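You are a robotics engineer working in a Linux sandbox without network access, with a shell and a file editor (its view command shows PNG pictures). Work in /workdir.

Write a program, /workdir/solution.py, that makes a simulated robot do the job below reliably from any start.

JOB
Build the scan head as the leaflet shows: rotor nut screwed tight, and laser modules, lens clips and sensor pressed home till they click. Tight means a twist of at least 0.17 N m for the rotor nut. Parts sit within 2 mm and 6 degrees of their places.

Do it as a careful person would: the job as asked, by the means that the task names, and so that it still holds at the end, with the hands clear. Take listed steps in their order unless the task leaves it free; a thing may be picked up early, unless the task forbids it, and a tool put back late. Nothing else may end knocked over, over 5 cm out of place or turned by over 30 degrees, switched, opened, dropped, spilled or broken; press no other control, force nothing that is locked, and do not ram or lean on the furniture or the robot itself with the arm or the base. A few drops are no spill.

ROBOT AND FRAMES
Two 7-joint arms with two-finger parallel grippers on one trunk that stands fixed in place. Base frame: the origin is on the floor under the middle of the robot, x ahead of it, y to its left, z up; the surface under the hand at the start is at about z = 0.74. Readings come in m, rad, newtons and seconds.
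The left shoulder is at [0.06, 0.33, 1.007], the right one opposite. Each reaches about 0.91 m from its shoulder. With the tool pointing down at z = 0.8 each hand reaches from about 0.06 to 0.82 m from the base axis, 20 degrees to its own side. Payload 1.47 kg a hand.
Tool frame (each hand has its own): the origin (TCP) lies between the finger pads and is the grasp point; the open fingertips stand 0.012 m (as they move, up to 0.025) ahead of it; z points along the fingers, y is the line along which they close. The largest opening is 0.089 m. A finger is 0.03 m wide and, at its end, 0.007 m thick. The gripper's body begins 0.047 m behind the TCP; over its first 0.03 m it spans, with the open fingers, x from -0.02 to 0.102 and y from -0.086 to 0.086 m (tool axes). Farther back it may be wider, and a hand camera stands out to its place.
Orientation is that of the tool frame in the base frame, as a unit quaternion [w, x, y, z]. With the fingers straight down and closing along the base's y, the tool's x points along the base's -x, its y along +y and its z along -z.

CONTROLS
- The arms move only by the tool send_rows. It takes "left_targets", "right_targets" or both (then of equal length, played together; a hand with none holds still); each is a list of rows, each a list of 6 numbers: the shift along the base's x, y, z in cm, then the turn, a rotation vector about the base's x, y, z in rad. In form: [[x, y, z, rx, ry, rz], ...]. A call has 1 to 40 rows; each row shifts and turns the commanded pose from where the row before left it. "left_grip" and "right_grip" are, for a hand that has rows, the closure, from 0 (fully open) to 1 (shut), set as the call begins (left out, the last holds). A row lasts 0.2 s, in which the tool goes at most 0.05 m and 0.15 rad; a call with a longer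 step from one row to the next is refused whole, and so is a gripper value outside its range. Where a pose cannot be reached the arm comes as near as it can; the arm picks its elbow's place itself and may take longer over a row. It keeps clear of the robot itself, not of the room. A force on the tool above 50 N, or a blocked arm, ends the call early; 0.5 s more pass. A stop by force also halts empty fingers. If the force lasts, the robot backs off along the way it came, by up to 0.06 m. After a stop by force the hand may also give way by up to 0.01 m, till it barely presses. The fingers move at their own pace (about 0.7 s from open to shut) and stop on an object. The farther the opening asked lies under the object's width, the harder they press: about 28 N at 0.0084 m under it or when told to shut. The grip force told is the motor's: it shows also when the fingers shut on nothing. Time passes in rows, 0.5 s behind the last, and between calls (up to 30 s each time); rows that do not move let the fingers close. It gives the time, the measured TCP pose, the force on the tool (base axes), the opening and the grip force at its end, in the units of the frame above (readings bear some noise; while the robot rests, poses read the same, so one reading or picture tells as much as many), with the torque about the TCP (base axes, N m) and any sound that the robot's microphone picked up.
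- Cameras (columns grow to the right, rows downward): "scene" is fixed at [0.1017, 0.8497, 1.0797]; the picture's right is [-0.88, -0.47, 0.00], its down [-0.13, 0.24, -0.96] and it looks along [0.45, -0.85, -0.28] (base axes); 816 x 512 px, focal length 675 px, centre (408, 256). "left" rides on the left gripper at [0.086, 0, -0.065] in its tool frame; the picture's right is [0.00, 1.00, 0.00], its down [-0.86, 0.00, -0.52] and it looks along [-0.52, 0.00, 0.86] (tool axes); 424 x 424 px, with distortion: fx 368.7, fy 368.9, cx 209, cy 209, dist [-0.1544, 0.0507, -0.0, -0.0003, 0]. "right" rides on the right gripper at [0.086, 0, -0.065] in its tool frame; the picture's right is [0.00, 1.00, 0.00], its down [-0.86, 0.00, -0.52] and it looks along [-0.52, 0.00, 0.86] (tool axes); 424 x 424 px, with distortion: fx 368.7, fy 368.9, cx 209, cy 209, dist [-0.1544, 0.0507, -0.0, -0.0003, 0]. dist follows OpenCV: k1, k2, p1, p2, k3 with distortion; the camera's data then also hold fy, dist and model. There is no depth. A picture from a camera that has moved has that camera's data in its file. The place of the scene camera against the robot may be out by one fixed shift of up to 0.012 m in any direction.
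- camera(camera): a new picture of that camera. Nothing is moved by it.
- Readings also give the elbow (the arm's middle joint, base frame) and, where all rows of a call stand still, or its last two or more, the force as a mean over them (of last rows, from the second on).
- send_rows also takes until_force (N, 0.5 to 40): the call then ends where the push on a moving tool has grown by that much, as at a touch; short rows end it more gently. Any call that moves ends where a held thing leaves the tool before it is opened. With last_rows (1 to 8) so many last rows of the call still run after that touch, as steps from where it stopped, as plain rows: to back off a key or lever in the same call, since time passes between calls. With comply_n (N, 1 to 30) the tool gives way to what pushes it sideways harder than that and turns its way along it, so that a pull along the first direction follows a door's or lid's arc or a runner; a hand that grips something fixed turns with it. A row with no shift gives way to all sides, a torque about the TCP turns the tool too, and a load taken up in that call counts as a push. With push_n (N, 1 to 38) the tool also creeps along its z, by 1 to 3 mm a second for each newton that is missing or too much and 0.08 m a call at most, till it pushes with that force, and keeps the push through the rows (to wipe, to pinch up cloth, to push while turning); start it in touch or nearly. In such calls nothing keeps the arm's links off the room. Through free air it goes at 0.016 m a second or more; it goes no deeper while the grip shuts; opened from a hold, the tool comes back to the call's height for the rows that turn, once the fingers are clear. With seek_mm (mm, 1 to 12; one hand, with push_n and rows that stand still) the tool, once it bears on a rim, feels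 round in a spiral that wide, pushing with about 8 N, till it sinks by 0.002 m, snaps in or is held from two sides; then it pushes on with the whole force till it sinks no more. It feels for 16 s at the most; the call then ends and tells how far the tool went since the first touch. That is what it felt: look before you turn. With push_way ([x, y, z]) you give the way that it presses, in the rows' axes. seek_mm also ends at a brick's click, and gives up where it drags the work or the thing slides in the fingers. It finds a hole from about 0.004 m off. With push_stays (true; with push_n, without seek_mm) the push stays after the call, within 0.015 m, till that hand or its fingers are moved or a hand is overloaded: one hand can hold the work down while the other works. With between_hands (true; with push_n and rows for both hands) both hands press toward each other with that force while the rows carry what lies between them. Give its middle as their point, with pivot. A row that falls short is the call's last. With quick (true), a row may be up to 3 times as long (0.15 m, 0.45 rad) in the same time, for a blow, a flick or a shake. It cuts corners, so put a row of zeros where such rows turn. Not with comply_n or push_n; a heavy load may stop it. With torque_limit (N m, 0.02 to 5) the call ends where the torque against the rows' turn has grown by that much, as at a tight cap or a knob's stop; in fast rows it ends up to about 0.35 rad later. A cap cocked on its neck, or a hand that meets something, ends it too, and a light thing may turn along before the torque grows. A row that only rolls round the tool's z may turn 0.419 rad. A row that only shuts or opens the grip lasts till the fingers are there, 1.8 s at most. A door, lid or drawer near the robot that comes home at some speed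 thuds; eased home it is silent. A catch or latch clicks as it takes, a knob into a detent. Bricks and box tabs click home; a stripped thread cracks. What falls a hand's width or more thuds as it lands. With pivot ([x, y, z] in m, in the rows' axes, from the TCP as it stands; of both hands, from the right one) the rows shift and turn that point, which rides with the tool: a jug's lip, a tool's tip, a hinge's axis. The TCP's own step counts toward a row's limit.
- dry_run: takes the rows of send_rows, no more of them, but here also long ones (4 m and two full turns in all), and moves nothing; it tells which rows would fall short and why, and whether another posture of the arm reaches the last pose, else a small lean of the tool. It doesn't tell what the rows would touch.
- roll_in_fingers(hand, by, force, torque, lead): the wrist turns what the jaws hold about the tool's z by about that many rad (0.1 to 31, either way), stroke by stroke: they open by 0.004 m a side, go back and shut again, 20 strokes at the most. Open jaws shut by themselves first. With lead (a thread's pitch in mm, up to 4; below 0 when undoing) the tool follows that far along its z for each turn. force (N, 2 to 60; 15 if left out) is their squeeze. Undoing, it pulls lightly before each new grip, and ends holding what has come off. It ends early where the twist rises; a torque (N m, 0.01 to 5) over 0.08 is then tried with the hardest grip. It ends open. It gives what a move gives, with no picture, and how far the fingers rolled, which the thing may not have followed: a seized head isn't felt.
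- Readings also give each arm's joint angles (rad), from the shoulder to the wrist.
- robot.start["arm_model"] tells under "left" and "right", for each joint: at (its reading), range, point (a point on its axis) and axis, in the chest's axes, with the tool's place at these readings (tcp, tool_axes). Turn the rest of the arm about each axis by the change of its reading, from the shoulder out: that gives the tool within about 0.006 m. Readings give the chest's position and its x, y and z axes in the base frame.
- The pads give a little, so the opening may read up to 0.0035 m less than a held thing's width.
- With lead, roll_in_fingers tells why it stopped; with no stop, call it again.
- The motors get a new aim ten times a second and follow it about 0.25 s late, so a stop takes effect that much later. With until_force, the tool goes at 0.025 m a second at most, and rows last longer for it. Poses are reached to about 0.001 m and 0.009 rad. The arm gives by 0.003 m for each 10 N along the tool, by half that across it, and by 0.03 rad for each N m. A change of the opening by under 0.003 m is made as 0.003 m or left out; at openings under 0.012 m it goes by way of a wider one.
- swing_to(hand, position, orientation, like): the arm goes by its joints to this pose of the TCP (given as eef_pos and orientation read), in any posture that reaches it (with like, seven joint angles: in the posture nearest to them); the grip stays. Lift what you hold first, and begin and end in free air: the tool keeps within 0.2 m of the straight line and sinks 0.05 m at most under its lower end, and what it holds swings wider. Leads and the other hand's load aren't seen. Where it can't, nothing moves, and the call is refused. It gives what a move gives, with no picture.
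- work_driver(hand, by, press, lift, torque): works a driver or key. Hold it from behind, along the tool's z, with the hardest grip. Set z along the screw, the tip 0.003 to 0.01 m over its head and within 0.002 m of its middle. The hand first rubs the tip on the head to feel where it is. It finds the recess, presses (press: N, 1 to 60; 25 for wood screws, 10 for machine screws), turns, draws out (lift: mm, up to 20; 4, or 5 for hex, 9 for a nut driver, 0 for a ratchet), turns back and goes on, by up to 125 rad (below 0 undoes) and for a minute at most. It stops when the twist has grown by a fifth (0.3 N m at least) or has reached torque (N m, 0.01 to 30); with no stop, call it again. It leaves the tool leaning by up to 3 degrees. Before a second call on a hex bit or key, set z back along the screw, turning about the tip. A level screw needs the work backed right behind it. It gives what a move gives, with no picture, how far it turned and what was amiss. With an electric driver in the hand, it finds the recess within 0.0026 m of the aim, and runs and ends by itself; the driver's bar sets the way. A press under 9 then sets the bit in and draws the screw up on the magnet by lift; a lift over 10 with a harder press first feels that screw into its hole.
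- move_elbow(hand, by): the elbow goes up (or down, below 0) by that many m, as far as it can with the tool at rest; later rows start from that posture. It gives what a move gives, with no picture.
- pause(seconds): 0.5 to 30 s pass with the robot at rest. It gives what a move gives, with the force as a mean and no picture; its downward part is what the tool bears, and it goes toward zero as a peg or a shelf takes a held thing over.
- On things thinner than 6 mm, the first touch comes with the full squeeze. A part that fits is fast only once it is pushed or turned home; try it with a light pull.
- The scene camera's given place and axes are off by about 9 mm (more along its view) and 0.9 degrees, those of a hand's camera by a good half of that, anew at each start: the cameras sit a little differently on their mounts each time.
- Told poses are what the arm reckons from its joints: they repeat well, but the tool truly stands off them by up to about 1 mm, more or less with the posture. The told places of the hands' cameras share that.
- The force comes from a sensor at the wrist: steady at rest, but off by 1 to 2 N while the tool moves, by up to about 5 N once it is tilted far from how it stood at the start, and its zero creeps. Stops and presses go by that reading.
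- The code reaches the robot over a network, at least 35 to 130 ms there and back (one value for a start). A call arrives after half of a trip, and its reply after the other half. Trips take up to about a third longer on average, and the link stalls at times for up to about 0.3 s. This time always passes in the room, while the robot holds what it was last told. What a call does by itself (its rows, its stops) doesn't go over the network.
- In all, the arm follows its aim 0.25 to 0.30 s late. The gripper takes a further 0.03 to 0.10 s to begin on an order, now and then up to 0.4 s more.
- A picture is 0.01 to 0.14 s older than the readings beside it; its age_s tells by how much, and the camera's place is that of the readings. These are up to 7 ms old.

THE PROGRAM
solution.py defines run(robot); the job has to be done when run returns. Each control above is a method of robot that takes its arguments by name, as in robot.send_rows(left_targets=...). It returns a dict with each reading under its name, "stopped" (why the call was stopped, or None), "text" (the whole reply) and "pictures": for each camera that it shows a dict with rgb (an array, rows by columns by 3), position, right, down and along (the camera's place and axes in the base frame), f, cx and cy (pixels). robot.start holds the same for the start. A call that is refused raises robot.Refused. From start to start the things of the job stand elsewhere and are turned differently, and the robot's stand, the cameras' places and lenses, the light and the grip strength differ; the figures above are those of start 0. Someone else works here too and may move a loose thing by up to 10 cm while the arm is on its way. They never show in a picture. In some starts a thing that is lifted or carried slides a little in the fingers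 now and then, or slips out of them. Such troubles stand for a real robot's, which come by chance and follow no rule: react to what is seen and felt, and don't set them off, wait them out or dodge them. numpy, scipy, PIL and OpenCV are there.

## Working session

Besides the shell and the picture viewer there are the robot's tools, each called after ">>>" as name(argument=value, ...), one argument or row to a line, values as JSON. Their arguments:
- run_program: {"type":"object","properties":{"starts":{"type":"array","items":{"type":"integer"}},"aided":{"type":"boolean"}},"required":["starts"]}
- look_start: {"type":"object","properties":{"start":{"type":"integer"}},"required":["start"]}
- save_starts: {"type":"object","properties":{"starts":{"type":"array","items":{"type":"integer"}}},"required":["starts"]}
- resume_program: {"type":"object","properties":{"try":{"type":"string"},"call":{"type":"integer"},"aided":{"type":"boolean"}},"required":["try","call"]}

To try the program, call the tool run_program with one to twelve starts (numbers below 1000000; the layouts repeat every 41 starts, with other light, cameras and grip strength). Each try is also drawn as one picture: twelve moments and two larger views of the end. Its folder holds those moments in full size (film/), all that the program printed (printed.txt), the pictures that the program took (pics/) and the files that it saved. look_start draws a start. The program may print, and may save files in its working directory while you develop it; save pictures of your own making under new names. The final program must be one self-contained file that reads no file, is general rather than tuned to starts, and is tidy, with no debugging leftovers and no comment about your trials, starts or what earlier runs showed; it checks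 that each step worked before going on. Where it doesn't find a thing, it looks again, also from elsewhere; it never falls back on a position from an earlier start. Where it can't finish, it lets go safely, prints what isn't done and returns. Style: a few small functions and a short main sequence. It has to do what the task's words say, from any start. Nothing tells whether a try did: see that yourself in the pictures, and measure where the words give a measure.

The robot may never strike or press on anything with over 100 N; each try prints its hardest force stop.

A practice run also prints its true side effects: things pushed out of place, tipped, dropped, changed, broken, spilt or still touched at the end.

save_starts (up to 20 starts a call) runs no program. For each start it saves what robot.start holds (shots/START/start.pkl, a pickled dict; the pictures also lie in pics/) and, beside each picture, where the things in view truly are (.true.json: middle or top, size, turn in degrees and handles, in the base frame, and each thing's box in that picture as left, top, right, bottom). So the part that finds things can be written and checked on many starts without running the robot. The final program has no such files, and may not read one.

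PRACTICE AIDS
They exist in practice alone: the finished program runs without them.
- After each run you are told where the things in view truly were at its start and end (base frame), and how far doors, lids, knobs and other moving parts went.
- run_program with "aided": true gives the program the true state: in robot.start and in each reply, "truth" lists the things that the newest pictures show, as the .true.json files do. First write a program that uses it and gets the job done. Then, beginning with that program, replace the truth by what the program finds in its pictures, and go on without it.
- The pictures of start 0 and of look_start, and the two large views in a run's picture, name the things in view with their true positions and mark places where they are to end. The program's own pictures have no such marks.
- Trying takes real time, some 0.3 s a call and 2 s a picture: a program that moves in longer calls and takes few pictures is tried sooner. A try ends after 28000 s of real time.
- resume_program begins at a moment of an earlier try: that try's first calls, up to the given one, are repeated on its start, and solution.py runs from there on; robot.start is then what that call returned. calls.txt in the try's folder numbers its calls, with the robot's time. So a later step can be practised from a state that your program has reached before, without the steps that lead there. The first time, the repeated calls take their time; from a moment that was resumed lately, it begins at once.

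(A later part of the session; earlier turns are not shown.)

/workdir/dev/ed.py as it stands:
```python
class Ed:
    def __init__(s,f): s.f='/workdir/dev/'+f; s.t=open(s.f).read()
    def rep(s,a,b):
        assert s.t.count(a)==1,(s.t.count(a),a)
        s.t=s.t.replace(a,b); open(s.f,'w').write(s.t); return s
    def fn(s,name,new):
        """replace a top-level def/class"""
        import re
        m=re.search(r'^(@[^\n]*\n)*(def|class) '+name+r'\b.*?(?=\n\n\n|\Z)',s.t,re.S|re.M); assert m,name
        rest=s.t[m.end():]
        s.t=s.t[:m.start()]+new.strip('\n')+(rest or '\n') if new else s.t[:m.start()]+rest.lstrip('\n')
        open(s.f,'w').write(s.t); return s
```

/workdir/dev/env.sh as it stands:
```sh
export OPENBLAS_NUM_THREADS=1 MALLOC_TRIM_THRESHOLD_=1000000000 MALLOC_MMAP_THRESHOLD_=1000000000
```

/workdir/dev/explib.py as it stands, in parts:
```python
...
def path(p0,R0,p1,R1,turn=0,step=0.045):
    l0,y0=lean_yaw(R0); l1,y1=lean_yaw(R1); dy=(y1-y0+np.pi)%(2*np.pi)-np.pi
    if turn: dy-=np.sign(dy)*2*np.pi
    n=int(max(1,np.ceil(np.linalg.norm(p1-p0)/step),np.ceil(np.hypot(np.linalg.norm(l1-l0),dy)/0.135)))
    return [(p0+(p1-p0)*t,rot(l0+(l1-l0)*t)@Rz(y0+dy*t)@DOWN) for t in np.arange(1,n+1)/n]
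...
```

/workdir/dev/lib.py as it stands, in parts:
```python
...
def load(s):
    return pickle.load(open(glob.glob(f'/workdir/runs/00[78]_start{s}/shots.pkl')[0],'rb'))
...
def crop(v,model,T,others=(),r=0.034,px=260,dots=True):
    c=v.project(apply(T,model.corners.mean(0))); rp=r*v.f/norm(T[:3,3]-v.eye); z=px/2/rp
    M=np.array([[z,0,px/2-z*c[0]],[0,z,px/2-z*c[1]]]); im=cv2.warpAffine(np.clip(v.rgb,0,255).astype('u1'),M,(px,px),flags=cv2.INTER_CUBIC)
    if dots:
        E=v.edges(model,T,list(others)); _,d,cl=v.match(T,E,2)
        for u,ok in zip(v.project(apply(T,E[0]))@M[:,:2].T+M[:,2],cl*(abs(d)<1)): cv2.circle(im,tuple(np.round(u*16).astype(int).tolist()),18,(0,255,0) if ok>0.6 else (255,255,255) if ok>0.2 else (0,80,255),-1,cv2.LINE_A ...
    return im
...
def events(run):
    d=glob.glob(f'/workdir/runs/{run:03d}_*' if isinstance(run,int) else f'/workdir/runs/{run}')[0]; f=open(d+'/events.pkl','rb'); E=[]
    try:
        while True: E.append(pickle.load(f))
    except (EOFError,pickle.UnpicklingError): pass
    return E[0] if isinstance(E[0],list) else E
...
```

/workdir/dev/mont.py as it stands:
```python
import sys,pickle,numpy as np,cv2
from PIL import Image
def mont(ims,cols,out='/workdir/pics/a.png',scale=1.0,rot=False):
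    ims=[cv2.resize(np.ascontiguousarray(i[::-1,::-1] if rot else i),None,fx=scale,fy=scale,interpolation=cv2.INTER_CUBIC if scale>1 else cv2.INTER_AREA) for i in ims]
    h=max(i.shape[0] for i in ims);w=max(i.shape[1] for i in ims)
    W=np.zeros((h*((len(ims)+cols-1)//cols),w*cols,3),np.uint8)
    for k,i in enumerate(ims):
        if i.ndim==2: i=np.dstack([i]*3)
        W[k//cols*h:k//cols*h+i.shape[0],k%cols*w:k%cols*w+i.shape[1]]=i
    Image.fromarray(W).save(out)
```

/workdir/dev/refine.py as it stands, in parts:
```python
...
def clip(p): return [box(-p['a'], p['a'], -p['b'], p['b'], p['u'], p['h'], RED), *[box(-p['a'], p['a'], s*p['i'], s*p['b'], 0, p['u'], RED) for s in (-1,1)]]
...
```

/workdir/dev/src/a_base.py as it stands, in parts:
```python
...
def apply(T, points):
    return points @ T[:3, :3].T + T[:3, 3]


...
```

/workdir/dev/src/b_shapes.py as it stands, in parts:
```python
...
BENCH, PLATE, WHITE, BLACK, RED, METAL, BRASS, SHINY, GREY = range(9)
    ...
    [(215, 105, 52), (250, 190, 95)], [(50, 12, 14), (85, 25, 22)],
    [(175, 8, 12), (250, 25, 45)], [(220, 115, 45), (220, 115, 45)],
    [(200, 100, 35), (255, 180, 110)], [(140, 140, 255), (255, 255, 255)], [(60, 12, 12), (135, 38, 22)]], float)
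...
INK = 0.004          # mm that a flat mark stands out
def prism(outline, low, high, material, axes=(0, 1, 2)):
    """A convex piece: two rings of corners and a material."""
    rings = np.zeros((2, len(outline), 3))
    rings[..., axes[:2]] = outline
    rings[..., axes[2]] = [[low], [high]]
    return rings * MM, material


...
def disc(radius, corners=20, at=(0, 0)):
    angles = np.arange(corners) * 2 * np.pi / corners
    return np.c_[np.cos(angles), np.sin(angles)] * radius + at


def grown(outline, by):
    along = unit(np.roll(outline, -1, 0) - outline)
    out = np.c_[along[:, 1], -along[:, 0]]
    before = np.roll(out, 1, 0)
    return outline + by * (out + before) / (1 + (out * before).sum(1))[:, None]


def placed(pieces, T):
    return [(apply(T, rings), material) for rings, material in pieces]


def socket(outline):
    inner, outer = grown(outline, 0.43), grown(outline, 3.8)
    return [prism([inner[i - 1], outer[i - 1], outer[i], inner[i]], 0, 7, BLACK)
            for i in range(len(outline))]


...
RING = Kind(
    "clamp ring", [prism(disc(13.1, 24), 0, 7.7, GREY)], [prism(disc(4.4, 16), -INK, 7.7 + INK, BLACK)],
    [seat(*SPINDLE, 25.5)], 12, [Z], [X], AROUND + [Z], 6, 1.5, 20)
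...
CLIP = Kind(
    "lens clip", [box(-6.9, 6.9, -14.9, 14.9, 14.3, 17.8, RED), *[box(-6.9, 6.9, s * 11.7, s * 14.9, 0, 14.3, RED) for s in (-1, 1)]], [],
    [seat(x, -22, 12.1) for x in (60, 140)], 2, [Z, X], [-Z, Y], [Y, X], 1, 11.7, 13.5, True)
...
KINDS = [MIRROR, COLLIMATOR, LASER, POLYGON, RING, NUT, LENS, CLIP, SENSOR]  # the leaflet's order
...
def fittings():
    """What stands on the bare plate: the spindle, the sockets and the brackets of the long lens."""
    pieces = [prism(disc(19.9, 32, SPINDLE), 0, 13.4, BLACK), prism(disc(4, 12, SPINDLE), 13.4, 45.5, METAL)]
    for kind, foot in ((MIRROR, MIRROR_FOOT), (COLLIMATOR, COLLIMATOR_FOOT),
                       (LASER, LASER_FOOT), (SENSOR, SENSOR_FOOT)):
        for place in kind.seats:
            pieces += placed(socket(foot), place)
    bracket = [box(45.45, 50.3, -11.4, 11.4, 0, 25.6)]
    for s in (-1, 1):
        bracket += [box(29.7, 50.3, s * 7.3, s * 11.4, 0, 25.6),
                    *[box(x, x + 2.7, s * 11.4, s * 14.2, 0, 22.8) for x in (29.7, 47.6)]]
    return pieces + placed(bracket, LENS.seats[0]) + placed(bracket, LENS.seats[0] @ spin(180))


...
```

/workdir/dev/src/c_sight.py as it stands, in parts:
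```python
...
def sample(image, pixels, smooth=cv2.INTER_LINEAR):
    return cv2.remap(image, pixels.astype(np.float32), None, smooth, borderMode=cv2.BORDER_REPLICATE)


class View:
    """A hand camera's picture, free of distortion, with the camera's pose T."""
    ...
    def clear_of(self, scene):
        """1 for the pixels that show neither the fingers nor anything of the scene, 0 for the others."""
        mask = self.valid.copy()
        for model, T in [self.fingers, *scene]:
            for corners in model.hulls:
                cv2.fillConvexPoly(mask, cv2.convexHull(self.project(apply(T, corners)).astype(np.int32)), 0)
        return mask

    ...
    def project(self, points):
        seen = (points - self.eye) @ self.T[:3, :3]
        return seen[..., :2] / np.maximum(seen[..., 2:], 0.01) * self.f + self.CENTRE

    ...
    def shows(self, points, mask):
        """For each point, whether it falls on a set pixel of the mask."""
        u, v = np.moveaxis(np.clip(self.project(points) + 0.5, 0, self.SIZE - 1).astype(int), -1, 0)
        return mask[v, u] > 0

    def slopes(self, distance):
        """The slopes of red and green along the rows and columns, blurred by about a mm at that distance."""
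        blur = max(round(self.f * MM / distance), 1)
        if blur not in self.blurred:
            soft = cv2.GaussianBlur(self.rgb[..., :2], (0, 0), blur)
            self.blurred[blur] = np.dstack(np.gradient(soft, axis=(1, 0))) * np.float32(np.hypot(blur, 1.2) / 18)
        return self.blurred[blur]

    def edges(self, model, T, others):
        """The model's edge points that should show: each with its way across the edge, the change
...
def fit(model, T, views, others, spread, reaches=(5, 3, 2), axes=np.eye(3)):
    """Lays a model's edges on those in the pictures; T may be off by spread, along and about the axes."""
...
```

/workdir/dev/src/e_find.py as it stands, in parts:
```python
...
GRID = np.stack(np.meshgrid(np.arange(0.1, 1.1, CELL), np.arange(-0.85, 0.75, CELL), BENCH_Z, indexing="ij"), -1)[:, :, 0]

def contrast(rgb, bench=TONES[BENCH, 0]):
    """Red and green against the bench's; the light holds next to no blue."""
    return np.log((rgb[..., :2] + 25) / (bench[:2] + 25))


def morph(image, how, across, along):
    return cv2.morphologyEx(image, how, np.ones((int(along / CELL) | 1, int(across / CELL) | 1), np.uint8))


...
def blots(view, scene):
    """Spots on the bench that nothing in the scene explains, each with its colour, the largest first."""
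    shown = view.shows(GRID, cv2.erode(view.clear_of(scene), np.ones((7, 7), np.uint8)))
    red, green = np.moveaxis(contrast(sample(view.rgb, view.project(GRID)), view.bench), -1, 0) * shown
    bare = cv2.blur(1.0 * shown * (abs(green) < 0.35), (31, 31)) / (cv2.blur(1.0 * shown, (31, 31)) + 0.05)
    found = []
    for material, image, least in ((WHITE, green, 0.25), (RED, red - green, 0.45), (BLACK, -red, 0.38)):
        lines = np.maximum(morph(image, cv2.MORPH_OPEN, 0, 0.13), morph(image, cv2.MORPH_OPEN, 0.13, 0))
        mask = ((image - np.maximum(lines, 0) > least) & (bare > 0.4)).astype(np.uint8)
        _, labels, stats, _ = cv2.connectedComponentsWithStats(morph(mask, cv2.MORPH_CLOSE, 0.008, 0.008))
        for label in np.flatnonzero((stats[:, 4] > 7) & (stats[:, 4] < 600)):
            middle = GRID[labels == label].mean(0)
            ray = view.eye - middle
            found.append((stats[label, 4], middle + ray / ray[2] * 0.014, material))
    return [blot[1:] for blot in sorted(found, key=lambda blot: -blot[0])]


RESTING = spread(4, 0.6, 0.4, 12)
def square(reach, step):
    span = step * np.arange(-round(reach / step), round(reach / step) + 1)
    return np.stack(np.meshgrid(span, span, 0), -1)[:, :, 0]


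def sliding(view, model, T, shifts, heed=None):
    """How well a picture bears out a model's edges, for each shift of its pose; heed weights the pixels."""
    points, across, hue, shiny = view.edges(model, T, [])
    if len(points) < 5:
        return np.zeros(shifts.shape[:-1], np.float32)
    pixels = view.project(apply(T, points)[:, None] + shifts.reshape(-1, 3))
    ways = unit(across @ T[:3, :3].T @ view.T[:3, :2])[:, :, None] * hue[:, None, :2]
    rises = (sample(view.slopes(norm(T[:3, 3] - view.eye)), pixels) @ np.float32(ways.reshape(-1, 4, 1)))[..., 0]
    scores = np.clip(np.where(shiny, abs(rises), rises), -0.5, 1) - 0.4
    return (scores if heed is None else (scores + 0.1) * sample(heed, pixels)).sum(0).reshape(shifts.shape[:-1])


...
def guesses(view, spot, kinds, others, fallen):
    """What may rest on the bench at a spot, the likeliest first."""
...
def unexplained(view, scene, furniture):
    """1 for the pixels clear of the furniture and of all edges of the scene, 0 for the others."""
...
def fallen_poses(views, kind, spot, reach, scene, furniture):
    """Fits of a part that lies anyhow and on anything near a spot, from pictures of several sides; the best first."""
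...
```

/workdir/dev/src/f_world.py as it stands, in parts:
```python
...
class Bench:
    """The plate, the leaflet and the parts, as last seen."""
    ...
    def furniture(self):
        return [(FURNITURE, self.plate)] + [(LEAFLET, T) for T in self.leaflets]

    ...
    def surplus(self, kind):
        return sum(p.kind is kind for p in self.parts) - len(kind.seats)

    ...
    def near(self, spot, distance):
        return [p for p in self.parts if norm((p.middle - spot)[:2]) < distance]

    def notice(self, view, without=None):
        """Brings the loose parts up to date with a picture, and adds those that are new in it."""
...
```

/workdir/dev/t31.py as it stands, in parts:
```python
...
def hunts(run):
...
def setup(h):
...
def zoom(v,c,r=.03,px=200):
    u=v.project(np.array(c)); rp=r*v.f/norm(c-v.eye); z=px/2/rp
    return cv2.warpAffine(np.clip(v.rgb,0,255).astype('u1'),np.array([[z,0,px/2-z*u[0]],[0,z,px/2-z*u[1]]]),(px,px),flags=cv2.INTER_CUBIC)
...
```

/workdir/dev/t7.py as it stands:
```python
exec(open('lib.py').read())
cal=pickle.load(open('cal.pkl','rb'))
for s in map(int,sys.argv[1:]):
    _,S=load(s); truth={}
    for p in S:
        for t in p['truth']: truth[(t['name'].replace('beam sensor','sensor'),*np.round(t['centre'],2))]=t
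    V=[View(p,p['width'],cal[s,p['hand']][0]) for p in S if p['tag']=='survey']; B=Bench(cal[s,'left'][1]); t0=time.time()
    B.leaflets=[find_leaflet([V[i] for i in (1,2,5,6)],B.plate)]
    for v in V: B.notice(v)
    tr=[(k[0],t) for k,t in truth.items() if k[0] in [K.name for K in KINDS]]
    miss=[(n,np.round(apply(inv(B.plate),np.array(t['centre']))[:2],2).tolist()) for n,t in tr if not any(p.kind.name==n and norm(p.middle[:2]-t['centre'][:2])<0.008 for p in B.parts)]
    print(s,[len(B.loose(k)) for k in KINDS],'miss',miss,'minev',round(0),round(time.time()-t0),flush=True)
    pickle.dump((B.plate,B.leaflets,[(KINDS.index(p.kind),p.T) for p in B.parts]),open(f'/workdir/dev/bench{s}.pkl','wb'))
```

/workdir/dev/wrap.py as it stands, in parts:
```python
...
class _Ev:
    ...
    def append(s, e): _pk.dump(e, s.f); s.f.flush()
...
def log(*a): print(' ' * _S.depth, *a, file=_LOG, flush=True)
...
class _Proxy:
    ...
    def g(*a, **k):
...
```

View /workdir/pics/a.png

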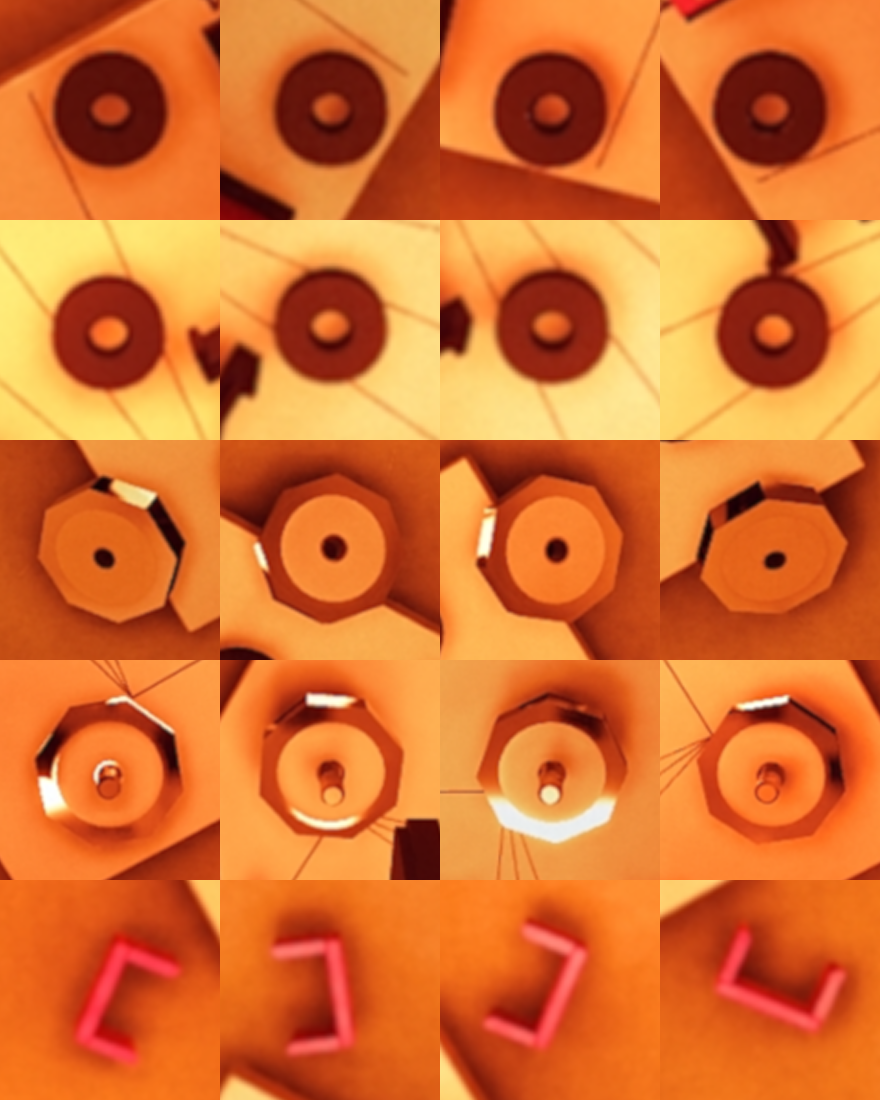

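```bash
cd /workdir/dev; . ./env.sh; cat > t32.py <<'E'
from t31 import *
def show(h,top=4):
    views,spot,scene,furn=setup(h); k=KIND[h['kind']]; t=time.time()
    F=fallen_poses(views,k,spot,h['reach'],scene,furn)
    print(h['run'],h['n'],h['kind'],h['reach'],'spot',(spot*1e3).round(),round(time.time()-t),'s')
    for f in F[:top]: print('    ev %.1f share %.2f/%d'%(f.evidence,f.share,f.expected),(apply(f.T,k.middle)*1e3).round(),f.T[2,:3].round(2))
    return F
if __name__=='__main__':
  for run,name,idx in (('024_start21','clamp',(0,1,2)),('024_start24','lens clip',(0,1)),('024_start23','lens clip',(0,)),('024_start26','laser',(3,4)),('024_start21','collim',(0,)),('024_start24','sensor',(0,1))):
    H=[h for h in hunts(run) if h['kind'].startswith(name)]
    for i in idx: show(H[i],5)
E
python t32.py
```

```text
024_start21 775 clamp ring 0.09 spot [ 521. -195.  767.] 3 s
    ev 7.3 share 0.86/249 [ 462. -175.  758.] [0.06 0.01 1.  ]
    ev 5.0 share 0.83/135 [ 462. -176.  757.] [ 0.74 -0.13  0.66]
    ev 4.5 share 0.79/131 [ 462. -176.  756.] [ 0.69  0.02 -0.72]
    ev 0.9 share 0.48/102 [ 460. -183.  751.] [ 1.   -0.    0.03]
    ev 0.7 share 0.46/138 [ 463. -176.  758.] [0.98 0.04 0.17]
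024_start21 790 clamp ring 0.025 spot [ 462. -176.  767.] 1 s
    ev 7.4 share 0.83/293 [ 462. -175.  757.] [ 0.11 -0.02  0.99]
    ev 0.2 share 0.42/171 [ 462. -175.  758.] [0.99 0.01 0.14]
    ev -0.0 share 0.40/188 [ 462. -175.  757.] [ 0.99 -0.01 -0.14]
    ev -0.2 share 0.38/175 [ 462. -175.  757.] [ 0.99  0.06 -0.11]
    ev -0.2 share 0.38/182 [ 462. -176.  758.] [0.99 0.02 0.16]
024_start21 807 clamp ring 0.025 spot [ 462. -175.  767.] 1 s
    ev 6.8 share 0.89/191 [ 462. -175.  758.] [ 0.64  0.03 -0.77]
    ev 2.5 share 0.60/151 [ 462. -175.  758.] [ 0.89 -0.03  0.45]
    ev 0.2 share 0.42/159 [ 462. -176.  757.] [ 0.99  0.03 -0.11]
    ev -0.2 share 0.38/172 [ 462. -175.  757.] [0.99 0.   0.11]
    ev -0.3 share 0.37/181 [ 461. -175.  757.] [1.   0.01 0.06]
024_start24 625 lens clip 0.09 spot [ 673. -222.  767.] 11 s
    ev 2.2 share 0.69/58 [ 666. -137.  763.] [-0.05  0.15 -0.99]
    ev 0.9 share 0.54/44 [ 583. -155.  750.] [ 0.99 -0.03 -0.14]
    ev 0.4 share 0.44/75 [ 670. -138.  767.] [ 0.04 -0.   -1.  ]
    ev 0.2 share 0.42/103 [ 665. -141.  766.] [ 0.03 -0.22  0.97]
    ev 0.1 share 0.41/124 [ 670. -137.  768.] [-0.17  0.22 -0.96]
024_start24 654 lens clip 0.1 spot [ 673. -223.  768.] 8 s
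    ev 1.8 share 0.66/49 [ 670. -133.  761.] [ 0.99 -0.11 -0.05]
    ev 1.7 share 0.69/35 [ 579. -163.  752.] [ 0.99  0.16 -0.  ]
    ev 1.5 share 0.54/122 [ 667. -143.  765.] [ 0.98 -0.03  0.18]
    ev 1.1 share 0.54/63 [ 668. -134.  763.] [-0.01 -0.07 -1.  ]
    ev 1.0 share 0.59/28 [ 671. -131.  760.] [0.98 0.06 0.17]
024_start23 908 lens clip 0.09 spot [ 469. -103.  767.] 8 s
    ev 3.1 share 0.61/209 [ 414. -111.  755.] [ 1.   -0.03  0.04]
    ev -0.0 share 0.00/0 [552. -75. 753.] [0. 1. 0.]
    ev -0.0 share 0.00/0 [557. -78. 745.] [ 0.  0. -1.]
    ev -0.0 share 0.40/105 [ 417. -111.  753.] [ 0.04 -0.01 -1.  ]
    ev -0.3 share 0.37/71 [485. -85. 762.] [ 0.09  0.02 -1.  ]
024_start26 506 laser module 0.09 spot [658. 334. 767.] 30 s
    ev 7.1 share 0.79/331 [594. 381. 754.] [ 0.02 -0.03 -1.  ]
    ev 6.0 share 0.73/325 [594. 381. 753.] [ 0.01 -0.03 -1.  ]
    ev 6.0 share 0.73/324 [594. 381. 753.] [ 0.01 -0.03 -1.  ]
    ev 5.9 share 0.73/324 [594. 381. 753.] [ 0.01 -0.03 -1.  ]
    ev 5.9 share 0.73/323 [594. 381. 753.] [ 0.01 -0.03 -1.  ]
024_start26 594 laser module 0.09 spot [476. 281. 767.] 28 s
    ev 4.1 share 0.62/361 [477. 282. 760.] [-0.01  1.   -0.  ]
    ev 4.1 share 0.62/366 [477. 282. 760.] [-0.01  1.   -0.  ]
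    ev 4.0 share 0.61/372 [477. 282. 760.] [-0.01  1.   -0.  ]
    ev 2.6 share 0.53/375 [477. 282. 760.] [0.02 1.   0.02]
    ev -0.4 share 0.38/462 [481. 277. 761.] [ 0.05  0.12 -0.99]
024_start21 242 collimator lens 0.09 spot [547.  22. 767.] 9 s
    ev 4.8 share 0.68/291 [522.  80. 744.] [-0.12  0.98  0.16]
    ev 4.6 share 0.67/298 [522.  80. 744.] [-0.14  0.98  0.17]
    ev 4.6 share 0.67/295 [522.  80. 744.] [-0.13  0.98  0.16]
    ev 4.6 share 0.67/283 [522.  80. 744.] [-0.12  0.98  0.16]
    ev 4.0 share 0.64/286 [522.  79. 745.] [ 0.02  1.   -0.02]
024_start24 918 sensor 0.09 spot [ 526. -291.  767.] 20 s
    ev 4.0 share 0.68/203 [ 612. -350.  739.] [-0.98  0.21 -0.05]
    ev 3.8 share 0.68/188 [ 612. -350.  738.] [ 1.   -0.07 -0.03]
    ev 2.1 share 0.54/216 [ 613. -351.  737.] [ 0.06 -1.    0.02]
    ev 0.3 share 0.42/200 [ 612. -348.  750.] [-0.49 -0.24 -0.84]
    ev 0.2 share 0.41/199 [ 612. -348.  750.] [-0.49 -0.24 -0.84]
024_start24 926 sensor 0.025 spot [ 607. -351.  768.] 6 s
    ev 9.3 share 0.98/262 [ 611. -348.  749.] [-1.  0.  0.]
    ev 9.3 share 0.98/261 [ 611. -348.  749.] [-1.  0.  0.]
    ev 9.3 share 0.97/267 [ 611. -348.  749.] [ 1.    0.   -0.01]
    ev 7.6 share 0.88/252 [ 612. -350.  747.] [ 0.26 -0.97  0.  ]
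    ev 7.2 share 0.85/256 [ 612. -350.  747.] [-0.26 -0.97 -0.02]
```

```bash
cd /workdir/dev; . ./env.sh; cat > t33.py <<'E'
from t31 import *
h=[h for h in hunts('024_start24') if h['kind']=='lens clip'][0]
views,spot,scene,furn=setup(h); k=CLIP
G=guesses(views[0],np.array([.692,-.218,.747]),[k],scene,True); T=G[0].T
print([(round(g.evidence,1),g.T[2,:3]) for g in G], 'near', [apply(P,m.corners.mean(0)) for m,P in scene if norm(P[:2,3]-(.692,-.218))<.05])
f=fit(k.model,T,views,scene,RESTING); print(f.share,f.expected,f.evidence); T=f.T
sh=square(.003,.001)
for v in views:
    print(sliding(v,k.coarse,T,sh).max(), sliding(v,k.coarse,T,sh,unexplained(v,scene,furn)).max(), len(v.edges(k.coarse,T,[])[0]), v.bench, sample(v.rgb,v.project(apply(T,np.array([[[.007,0,.016],[.007,.0133,.007],[.007,-.0133,.007]]])))).round().tolist())
mont([crop(v,k.model,T,scene,.025) for v in views]+[cv2.resize(np.dstack([unexplained(v,scene,furn)*v.rgb[...,i] for i in range(3)]).clip(0,255).astype('u1'),(260,260)) for v in views],4)
E
python t33.py
```

```text
[(np.float64(5.6), array([ 1., -0.,  0.]))] near []
0.8821398391355033 307 8.447772435136612
16.365307 21.065306 47 [250.96 120.75  28.57] [[[255.0, 69.0, 83.0], [254.0, 62.0, 78.0], [255.0, 68.0, 79.0]]]
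1.3857446 4.7857447 34 [245.11 125.28  35.18] [[[255.0, 95.0, 94.0], [253.0, 106.0, 98.0], [254.0, 118.0, 109.0]]]
-0.035393447 3.2646077 33 [253.78 129.83  36.1 ] [[[255.0, 99.0, 94.0], [255.0, 98.0, 92.0], [255.0, 132.0, 117.0]]]
9.767157 13.867154 41 [240.96 117.11  27.12] [[[255.0, 88.0, 87.0], [254.0, 75.0, 82.0], [254.0, 109.0, 96.0]]]
```

View /workdir/pics/a.png

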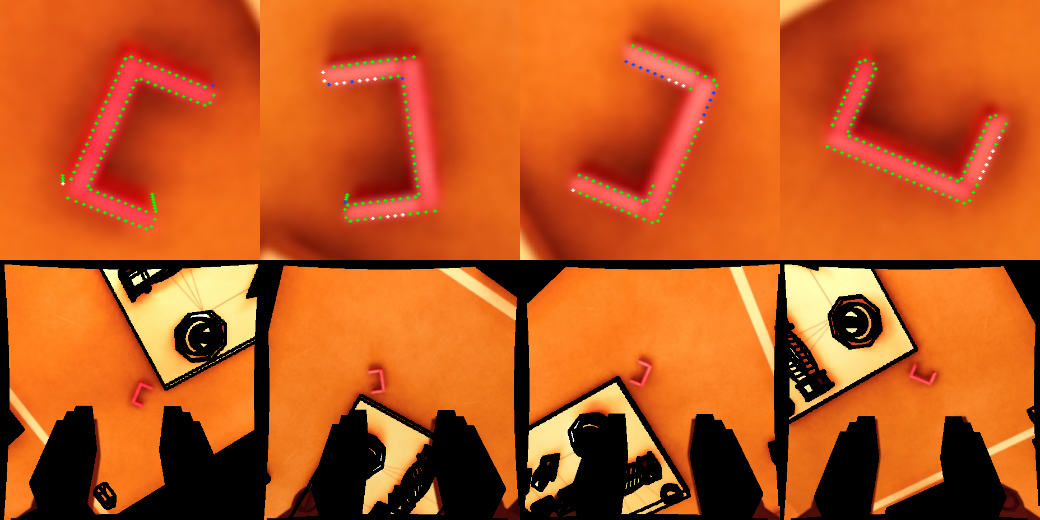

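```bash
cd /workdir/dev; . ./env.sh; df -h /workdir | tail -1; cat > t34.py <<'E'
# survey regression on recorded runs
from lib import *
def load_survey(run):
    f=f'/workdir/dev/cache/{run}.pkl'
    if not os.path.exists(f):
        E=events(run); S=pickle.load(open(f'/workdir/runs/{run}/states.pkl','rb')); st=S[min(S)]
        fitted={e['pic'] for e in E if e['call']=='fit' and e['n']<=st['n']}
        cams=[e for e in E if e['call']=='camera' and e['n']<=st['n'] and e['n'] not in fitted and e['arm']]
        tr={}
        for e in E:
            if e['call']=='camera' and e['n']<=st['n']:
                for t in e['truth'] or (): tr[(t['name'],)+tuple(np.round(t['centre'],2))]=t
        pickle.dump((cams,st,list(tr.values())),open(f,'wb'))
    return pickle.load(open(f,'rb'))
if __name__=='__main__':
  os.makedirs('cache',exist_ok=True)
  runs=[r for r in sorted(os.listdir('/workdir/runs')) if r[:3]>='021' and os.path.exists(f'/workdir/runs/{r}/states.pkl')]
  for run in runs[int(sys.argv[1])::2]:
    cams,st,tr=load_survey(run); b=Bench(st['plate']); b.leaflets=st['leaflets']; t=time.time()
    for e in cams: b.notice(View(e['pic'],e['arm'][0]['width'],e['arm'][0]['correction']))
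    s=[(k.name,b.surplus(k)) for k in KINDS if b.surplus(k)]
    odd=[(p.kind.name,(apply(inv(b.plate),p.middle)[:2]*1e3).round().tolist()) for p in b.parts if b.surplus(p.kind)>0 and tr and not any(norm(p.middle-x['centre'])<.006 and x['name'][-6:]==p.kind.name[-6:] for x in tr)]
    print(run,len(cams),s,odd,round(time.time()-t),flush=True)
E
(python t34.py 0 > o0.txt 2>&1 &  python t34.py 1 > o1.txt 2>&1; wait); cat o0.txt o1.txt | grep -v "\[\] \[\]"; cat o0.txt o1.txt | wc -l
```

```text
/dev/vda        252G  5.6G   76G   7% /
022_start10 7 [('long scan lens', -1), ('sensor', -1)] [] 13
022_start12 7 [('lens clip', -1), ('sensor', -1)] [] 11
022_start14 7 [('collimator lens', 1)] [('collimator lens', [-7.0, 166.0])] 15
023_start19 8 [('collimator lens', 1)] [('collimator lens', [-283.0, -213.0])] 26
022_start11 7 [('long scan lens', -1)] [] 12
022_start13 7 [('polygon mirror', -1), ('clamp ring', -1), ('rotor nut', -1)] [] 12
022_start9 7 [('collimator lens', 2), ('long scan lens', -1), ('lens clip', -2)] [('collimator lens', [-14.0, -145.0]), ('collimator lens', [248.0, 90.0])] 14
023_start16 8 [('lens clip', -1)] [] 19
023_start18 8 [('collimator lens', 1), ('rotor nut', -1), ('lens clip', -1)] [('collimator lens', [79.0, 176.0])] 17
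024_start22 8 [('collimator lens', 1)] [('collimator lens', [-237.0, 155.0])] 20
024_start24 8 [('lens clip', -1)] [] 18
024_start26 8 [('beam mirror', -1)] [] 31
24
```

```bash
cd /workdir/dev; . ./env.sh; rm cache/022*; sed -i "s/if e\['call'\]=='fit' and e\['n'\]<=st\['n'\]}/if e['call']=='fit' and e['n']<=st['n'] and e['model']=='plate'}/" t34.py; cat > e1.py <<'E'
from ed import Ed
b=Ed('src/b_shapes.py')
b.rep("[(175, 8, 12), (250, 25, 45)]","[(175, 8, 12), (250, 40, 65)]")
b.rep('''def socket(outline):
    inner, outer = grown(outline, 0.43), grown(outline, 3.8)
    return [prism([inner[i - 1], outer[i - 1], outer[i], inner[i]], 0, 7, BLACK)
            for i in range(len(outline))]
''','''def wall(inner, outer, height, material):
    return [prism([inner[i - 1], outer[i - 1], outer[i], inner[i]], 0, height, material) for i in range(len(inner))]
''')
b.rep("placed(socket(foot), place)","placed(wall(grown(foot, 0.43), grown(foot, 3.8), 7, BLACK), place)")
b.rep('"clamp ring", [prism(disc(13.1, 24), 0, 7.7, GREY)], [prism(disc(4.4, 16), -INK, 7.7 + INK, BLACK)],','"clamp ring", wall(disc(4.4, 24), disc(13.1, 24), 7.7, GREY), [],')
c=Ed('src/c_sight.py')
c.rep("The slopes of red and green along","The slopes of the colours along").rep("cv2.GaussianBlur(self.rgb[..., :2], (0, 0), blur)","cv2.GaussianBlur(self.rgb, (0, 0), blur)")
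e=Ed('src/e_find.py')
e.rep("hue[:, None, :2]","hue[:, None]").rep("ways.reshape(-1, 4, 1)","ways.reshape(-1, 6, 1)")
e.fn('contrast','''
def contrast(rgb, bench):
    return np.log((rgb + 25) / (bench + 25))
''')
e.rep("    red, green = np.moveaxis(","    red, green, blue = np.moveaxis(")
e.rep("    found = []\n    for material, image, least in ((WHITE, green, 0.25), (RED, red - green, 0.45), ","    found, gloss = [], np.maximum(blue - np.maximum(green, 0), 0) / 2\n    for material, image, least in ((WHITE, green, 0.25), (RED, red - green + gloss, 0.45), ")
E
python e1.py; (python t34.py 0 > o0.txt 2>&1 &  python t34.py 1 > o1.txt 2>&1; wait); cat o0.txt o1.txt | grep -v "\[\] \[\]"; cat o0.txt o1.txt | wc -l
```

```text
022_start14 8 [('collimator lens', 1)] [('collimator lens', [-7.0, 166.0])] 24
023_start19 8 [('collimator lens', 1)] [('collimator lens', [-283.0, -213.0])] 27
022_start9 8 [('collimator lens', 1)] [('collimator lens', [248.0, 90.0])] 22
023_start18 8 [('rotor nut', -1)] [] 22
024_start22 8 [('collimator lens', 1)] [('collimator lens', [-237.0, 155.0])] 17
024_start26 8 [('beam mirror', -1)] [] 18
24
```

```bash
cd /workdir/dev; . ./env.sh; cat > t35.py <<'E'
from t34 import *
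from t31 import zoom
ims=[]
for run,what in (('023_start18','rotor nut'),('024_start26','beam mirror'),('022_start14',(-7,166)),('022_start9',(248,90)),('024_start22',(-237,155))):
    cams,st,tr=load_survey(run); b=Bench(st['plate']); b.leaflets=st['leaflets']
    V=[View(e['pic'],e['arm'][0]['width'],e['arm'][0]['correction']) for e in cams]
    if isinstance(what,str):
        for v in V: b.notice(v)
        c=np.array(next(x['centre'] for x in tr if x['name']==what and not any(norm(p.middle-x['centre'])<.008 and p.kind.name==what for p in b.parts)))
    else: c=apply(b.plate,np.r_[what,0]*1e-3)
    W=[v for v in V if v.shows(c[None],v.open)[0]][:4]
    print(run,what,c,[(p.kind.name,(p.middle-c)*1e3) for p in b.near(c,.06)])
    if isinstance(what,str):
        k=KIND[what]
        for v in W: print('  ',[(m,(s-c)*1e3) for s,m in blots(v,b.scene()+b.furniture()) if norm(s-c)<.03],[round(g.evidence,1) for g in guesses(v,c,[k],b.scene(),False)])
    ims+=[zoom(v,c,.05,200) for v in W]+[np.zeros((200,200,3),'u1')]*(4-len(W))
mont(ims,4)
E
python t35.py
```

```text
023_start18 rotor nut [ 0.56 -0.3   0.75] []
   [] [np.float64(4.8)]
   [] [np.float64(4.8)]
024_start26 beam mirror [0.37 0.17 0.76] []
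   [] [np.float64(4.9), np.float64(1.9)]
   [(2, array([ 0.96, -1.21, -3.  ]))] [np.float64(2.7), np.float64(1.6), np.float64(0.5), np.float64(0.0)]
   [(2, array([-13.1 ,  -6.97,  -3.  ]))] [np.float64(2.8), np.float64(0.8), np.float64(0.3), np.float64(0.3)]
022_start14 (-7, 166) [ 0.77 -0.06  0.75] []
022_start9 (248, 90) [ 0.64 -0.32  0.75] []
024_start22 (-237, 155) [0.66 0.12 0.75] []
```

View /workdir/pics/a.png

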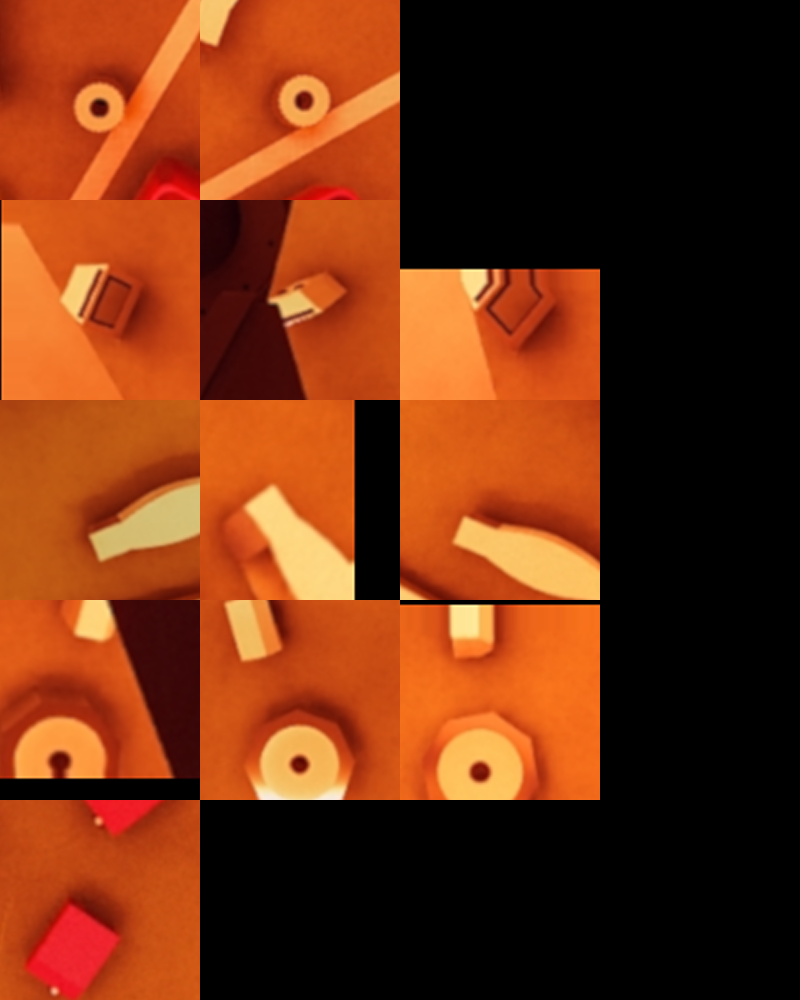

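```bash
cd /workdir/dev; . ./env.sh; cat > t36.py <<'E'
from t34 import *
cams,st,tr=load_survey('023_start18'); b=Bench(st['plate']); b.leaflets=st['leaflets']; c=np.array([.56,-.3,.748])
V=[View(e['pic'],e['arm'][0]['width'],e['arm'][0]['correction']) for e in cams]; ims=[]
for view in [v for v in V if v.shows(c[None],v.open)[0]]:
    shown = view.shows(GRID, cv2.erode(view.clear_of(b.scene()+b.furniture()), np.ones((7, 7), np.uint8)))
    red, green, blue = np.moveaxis(contrast(sample(view.rgb, view.project(GRID)), view.bench), -1, 0) * shown
    image=green; lines = np.maximum(morph(image, cv2.MORPH_OPEN, 0, 0.13), morph(image, cv2.MORPH_OPEN, 0.13, 0))
    im=np.dstack([(image-np.maximum(lines,0)>.25)*255,np.clip(image*255+60,0,255)*shown,shown*80]).astype('u1')[80:230,110:260]
    ims.append(cv2.resize(im,None,fx=3,fy=3,interpolation=cv2.INTER_NEAREST))
mont(ims,2)
E
python t36.py
```

```text
(no output)
```

View /workdir/pics/a.png

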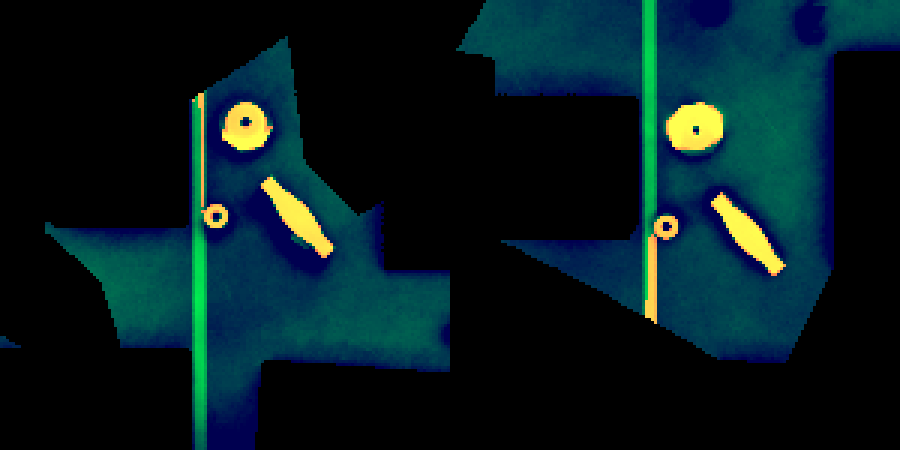

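```bash
cd /workdir/dev; . ./env.sh; cat > e1.py <<'E'
from ed import Ed
e=Ed('src/e_find.py')
e.rep('''        mask = ((image - np.maximum(lines, 0) > least) & (bare > 0.4)).astype(np.uint8)
        _, labels, stats, _ = cv2.connectedComponentsWithStats(morph(mask, cv2.MORPH_CLOSE, 0.008, 0.008))
        for label in np.flatnonzero((stats[:, 4] > 7) & (stats[:, 4] < 600)):
            middle = GRID[labels == label].mean(0)
''','''        mask = morph(np.uint8((image - np.maximum(lines, 0) > least) & (bare > 0.4)), cv2.MORPH_CLOSE, 0.008, 0.008)
        _, labels, stats, _ = cv2.connectedComponentsWithStats(mask)
        fatness = cv2.GaussianBlur(np.float32(mask), (0, 0), 3)
        for label in np.flatnonzero((stats[:, 4] > 7) & (stats[:, 4] < 600)):
            own = fatness * (labels == label)
            middle = GRID[own > 0.7 * own.max()].mean(0)
''')
E
python e1.py; (python t34.py 0 > o0.txt 2>&1 &  python t34.py 1 > o1.txt 2>&1; wait); cat o0.txt o1.txt | grep -v "\[\] \[\]"; cat o0.txt o1.txt | wc -l
```

```text
022_start14 8 [('collimator lens', 1)] [('collimator lens', [13.0, 171.0])] 15
023_start19 8 [('collimator lens', 1)] [('collimator lens', [-283.0, -213.0])] 21
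022_start9 8 [('collimator lens', 1)] [('collimator lens', [248.0, 90.0])] 13
024_start22 8 [('collimator lens', 1)] [('collimator lens', [-237.0, 155.0])] 13
024_start26 8 [('beam mirror', -1)] [] 22
24
```

```bash
cd /workdir/dev; . ./env.sh; (python t7.py 0 1 2 3 4 5 > o0.txt 2>&1 & python t7.py 6 7 8 9 10 11 > o1.txt 2>&1; wait); cat o0.txt o1.txt | cut -c1-150; python t32.py | awk '/^024/{print; n=0; next} n++<2'
```

```text
0 [4, 4, 4, 1, 1, 1, 1, 2, 1] miss [] minev 0 33
1 [4, 5, 4, 1, 1, 1, 1, 2, 1] miss [] minev 0 27
2 [4, 4, 4, 1, 1, 1, 1, 2, 1] miss [] minev 0 22
3 [4, 4, 4, 1, 1, 1, 1, 2, 1] miss [] minev 0 23
4 [4, 3, 4, 1, 1, 1, 1, 2, 1] miss [('collimator lens', [-0.3, -0.14])] minev 0 21
5 [4, 4, 4, 1, 1, 1, 1, 2, 1] miss [] minev 0 20
6 [4, 4, 4, 1, 1, 1, 1, 2, 1] miss [] minev 0 31
7 [4, 4, 4, 1, 1, 1, 1, 2, 1] miss [] minev 0 20
8 [4, 4, 4, 1, 1, 1, 1, 2, 1] miss [] minev 0 19
9 [4, 4, 4, 1, 1, 1, 1, 2, 1] miss [] minev 0 16
10 [4, 4, 4, 1, 1, 1, 1, 2, 1] miss [] minev 0 22
11 [4, 4, 4, 1, 1, 1, 1, 2, 1] miss [] minev 0 15
024_start21 775 clamp ring 0.09 spot [ 521. -195.  767.] 5 s
    ev 10.3 share 0.99/308 [ 462. -175.  758.] [0.06 0.02 1.  ]
    ev 5.8 share 0.86/156 [ 462. -176.  757.] [ 0.77  0.1  -0.63]
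024_start21 790 clamp ring 0.025 spot [ 462. -176.  767.] 4 s
    ev 10.4 share 0.96/353 [ 462. -175.  757.] [0.08 0.01 1.  ]
    ev 7.4 share 0.85/263 [ 462. -175.  758.] [ 0.61  0.04 -0.79]
024_start21 807 clamp ring 0.025 spot [ 462. -175.  767.] 4 s
    ev 10.0 share 0.93/360 [ 462. -175.  757.] [0.06 0.02 1.  ]
    ev 7.4 share 0.87/252 [ 462. -175.  758.] [ 0.66  0.05 -0.75]
024_start24 625 lens clip 0.09 spot [ 673. -222.  767.] 10 s
    ev 10.3 share 0.97/327 [ 695. -216.  747.] [ 1.   -0.01  0.04]
    ev 3.2 share 0.63/191 [ 694. -217.  745.] [-0.03 -0.01  1.  ]
024_start24 654 lens clip 0.1 spot [ 673. -223.  768.] 9 s
    ev 10.0 share 0.98/299 [ 696. -216.  747.] [ 1.   -0.01 -0.01]
    ev 1.1 share 0.78/9 [ 672. -120.  751.] [ 1.    0.05 -0.  ]
024_start23 908 lens clip 0.09 spot [ 469. -103.  767.] 10 s
    ev 2.9 share 0.60/201 [ 414. -111.  755.] [ 1.   -0.02  0.05]
    ev 1.0 share 1.00/3 [560. -73. 765.] [-0.01  1.    0.02]
024_start26 506 laser module 0.09 spot [658. 334. 767.] 29 s
    ev 5.7 share 0.72/323 [594. 381. 753.] [ 0.01 -0.04 -1.  ]
    ev 5.5 share 0.71/323 [594. 381. 753.] [ 0.01 -0.04 -1.  ]
024_start26 594 laser module 0.09 spot [476. 281. 767.] 30 s
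    ev 3.8 share 0.57/465 [477. 282. 760.] [-0.01  1.   -0.01]
    ev 3.5 share 0.57/450 [477. 282. 760.] [-0.01  1.   -0.01]
024_start21 242 collimator lens 0.09 spot [547.  22. 767.] 9 s
    ev 4.8 share 0.68/291 [522.  80. 744.] [-0.12  0.98  0.16]
    ev 4.6 share 0.67/298 [522.  80. 744.] [-0.14  0.98  0.17]
024_start24 918 sensor 0.09 spot [ 526. -291.  767.] 18 s
    ev 4.0 share 0.68/203 [ 612. -350.  739.] [-0.98  0.21 -0.05]
    ev 4.0 share 0.68/204 [ 612. -350.  739.] [0.98 0.21 0.04]
024_start24 926 sensor 0.025 spot [ 607. -351.  768.] 6 s
    ev 9.3 share 0.98/262 [ 611. -348.  749.] [-1.  0.  0.]
    ev 9.3 share 0.98/261 [ 611. -348.  749.] [-1.  0.  0.]
```

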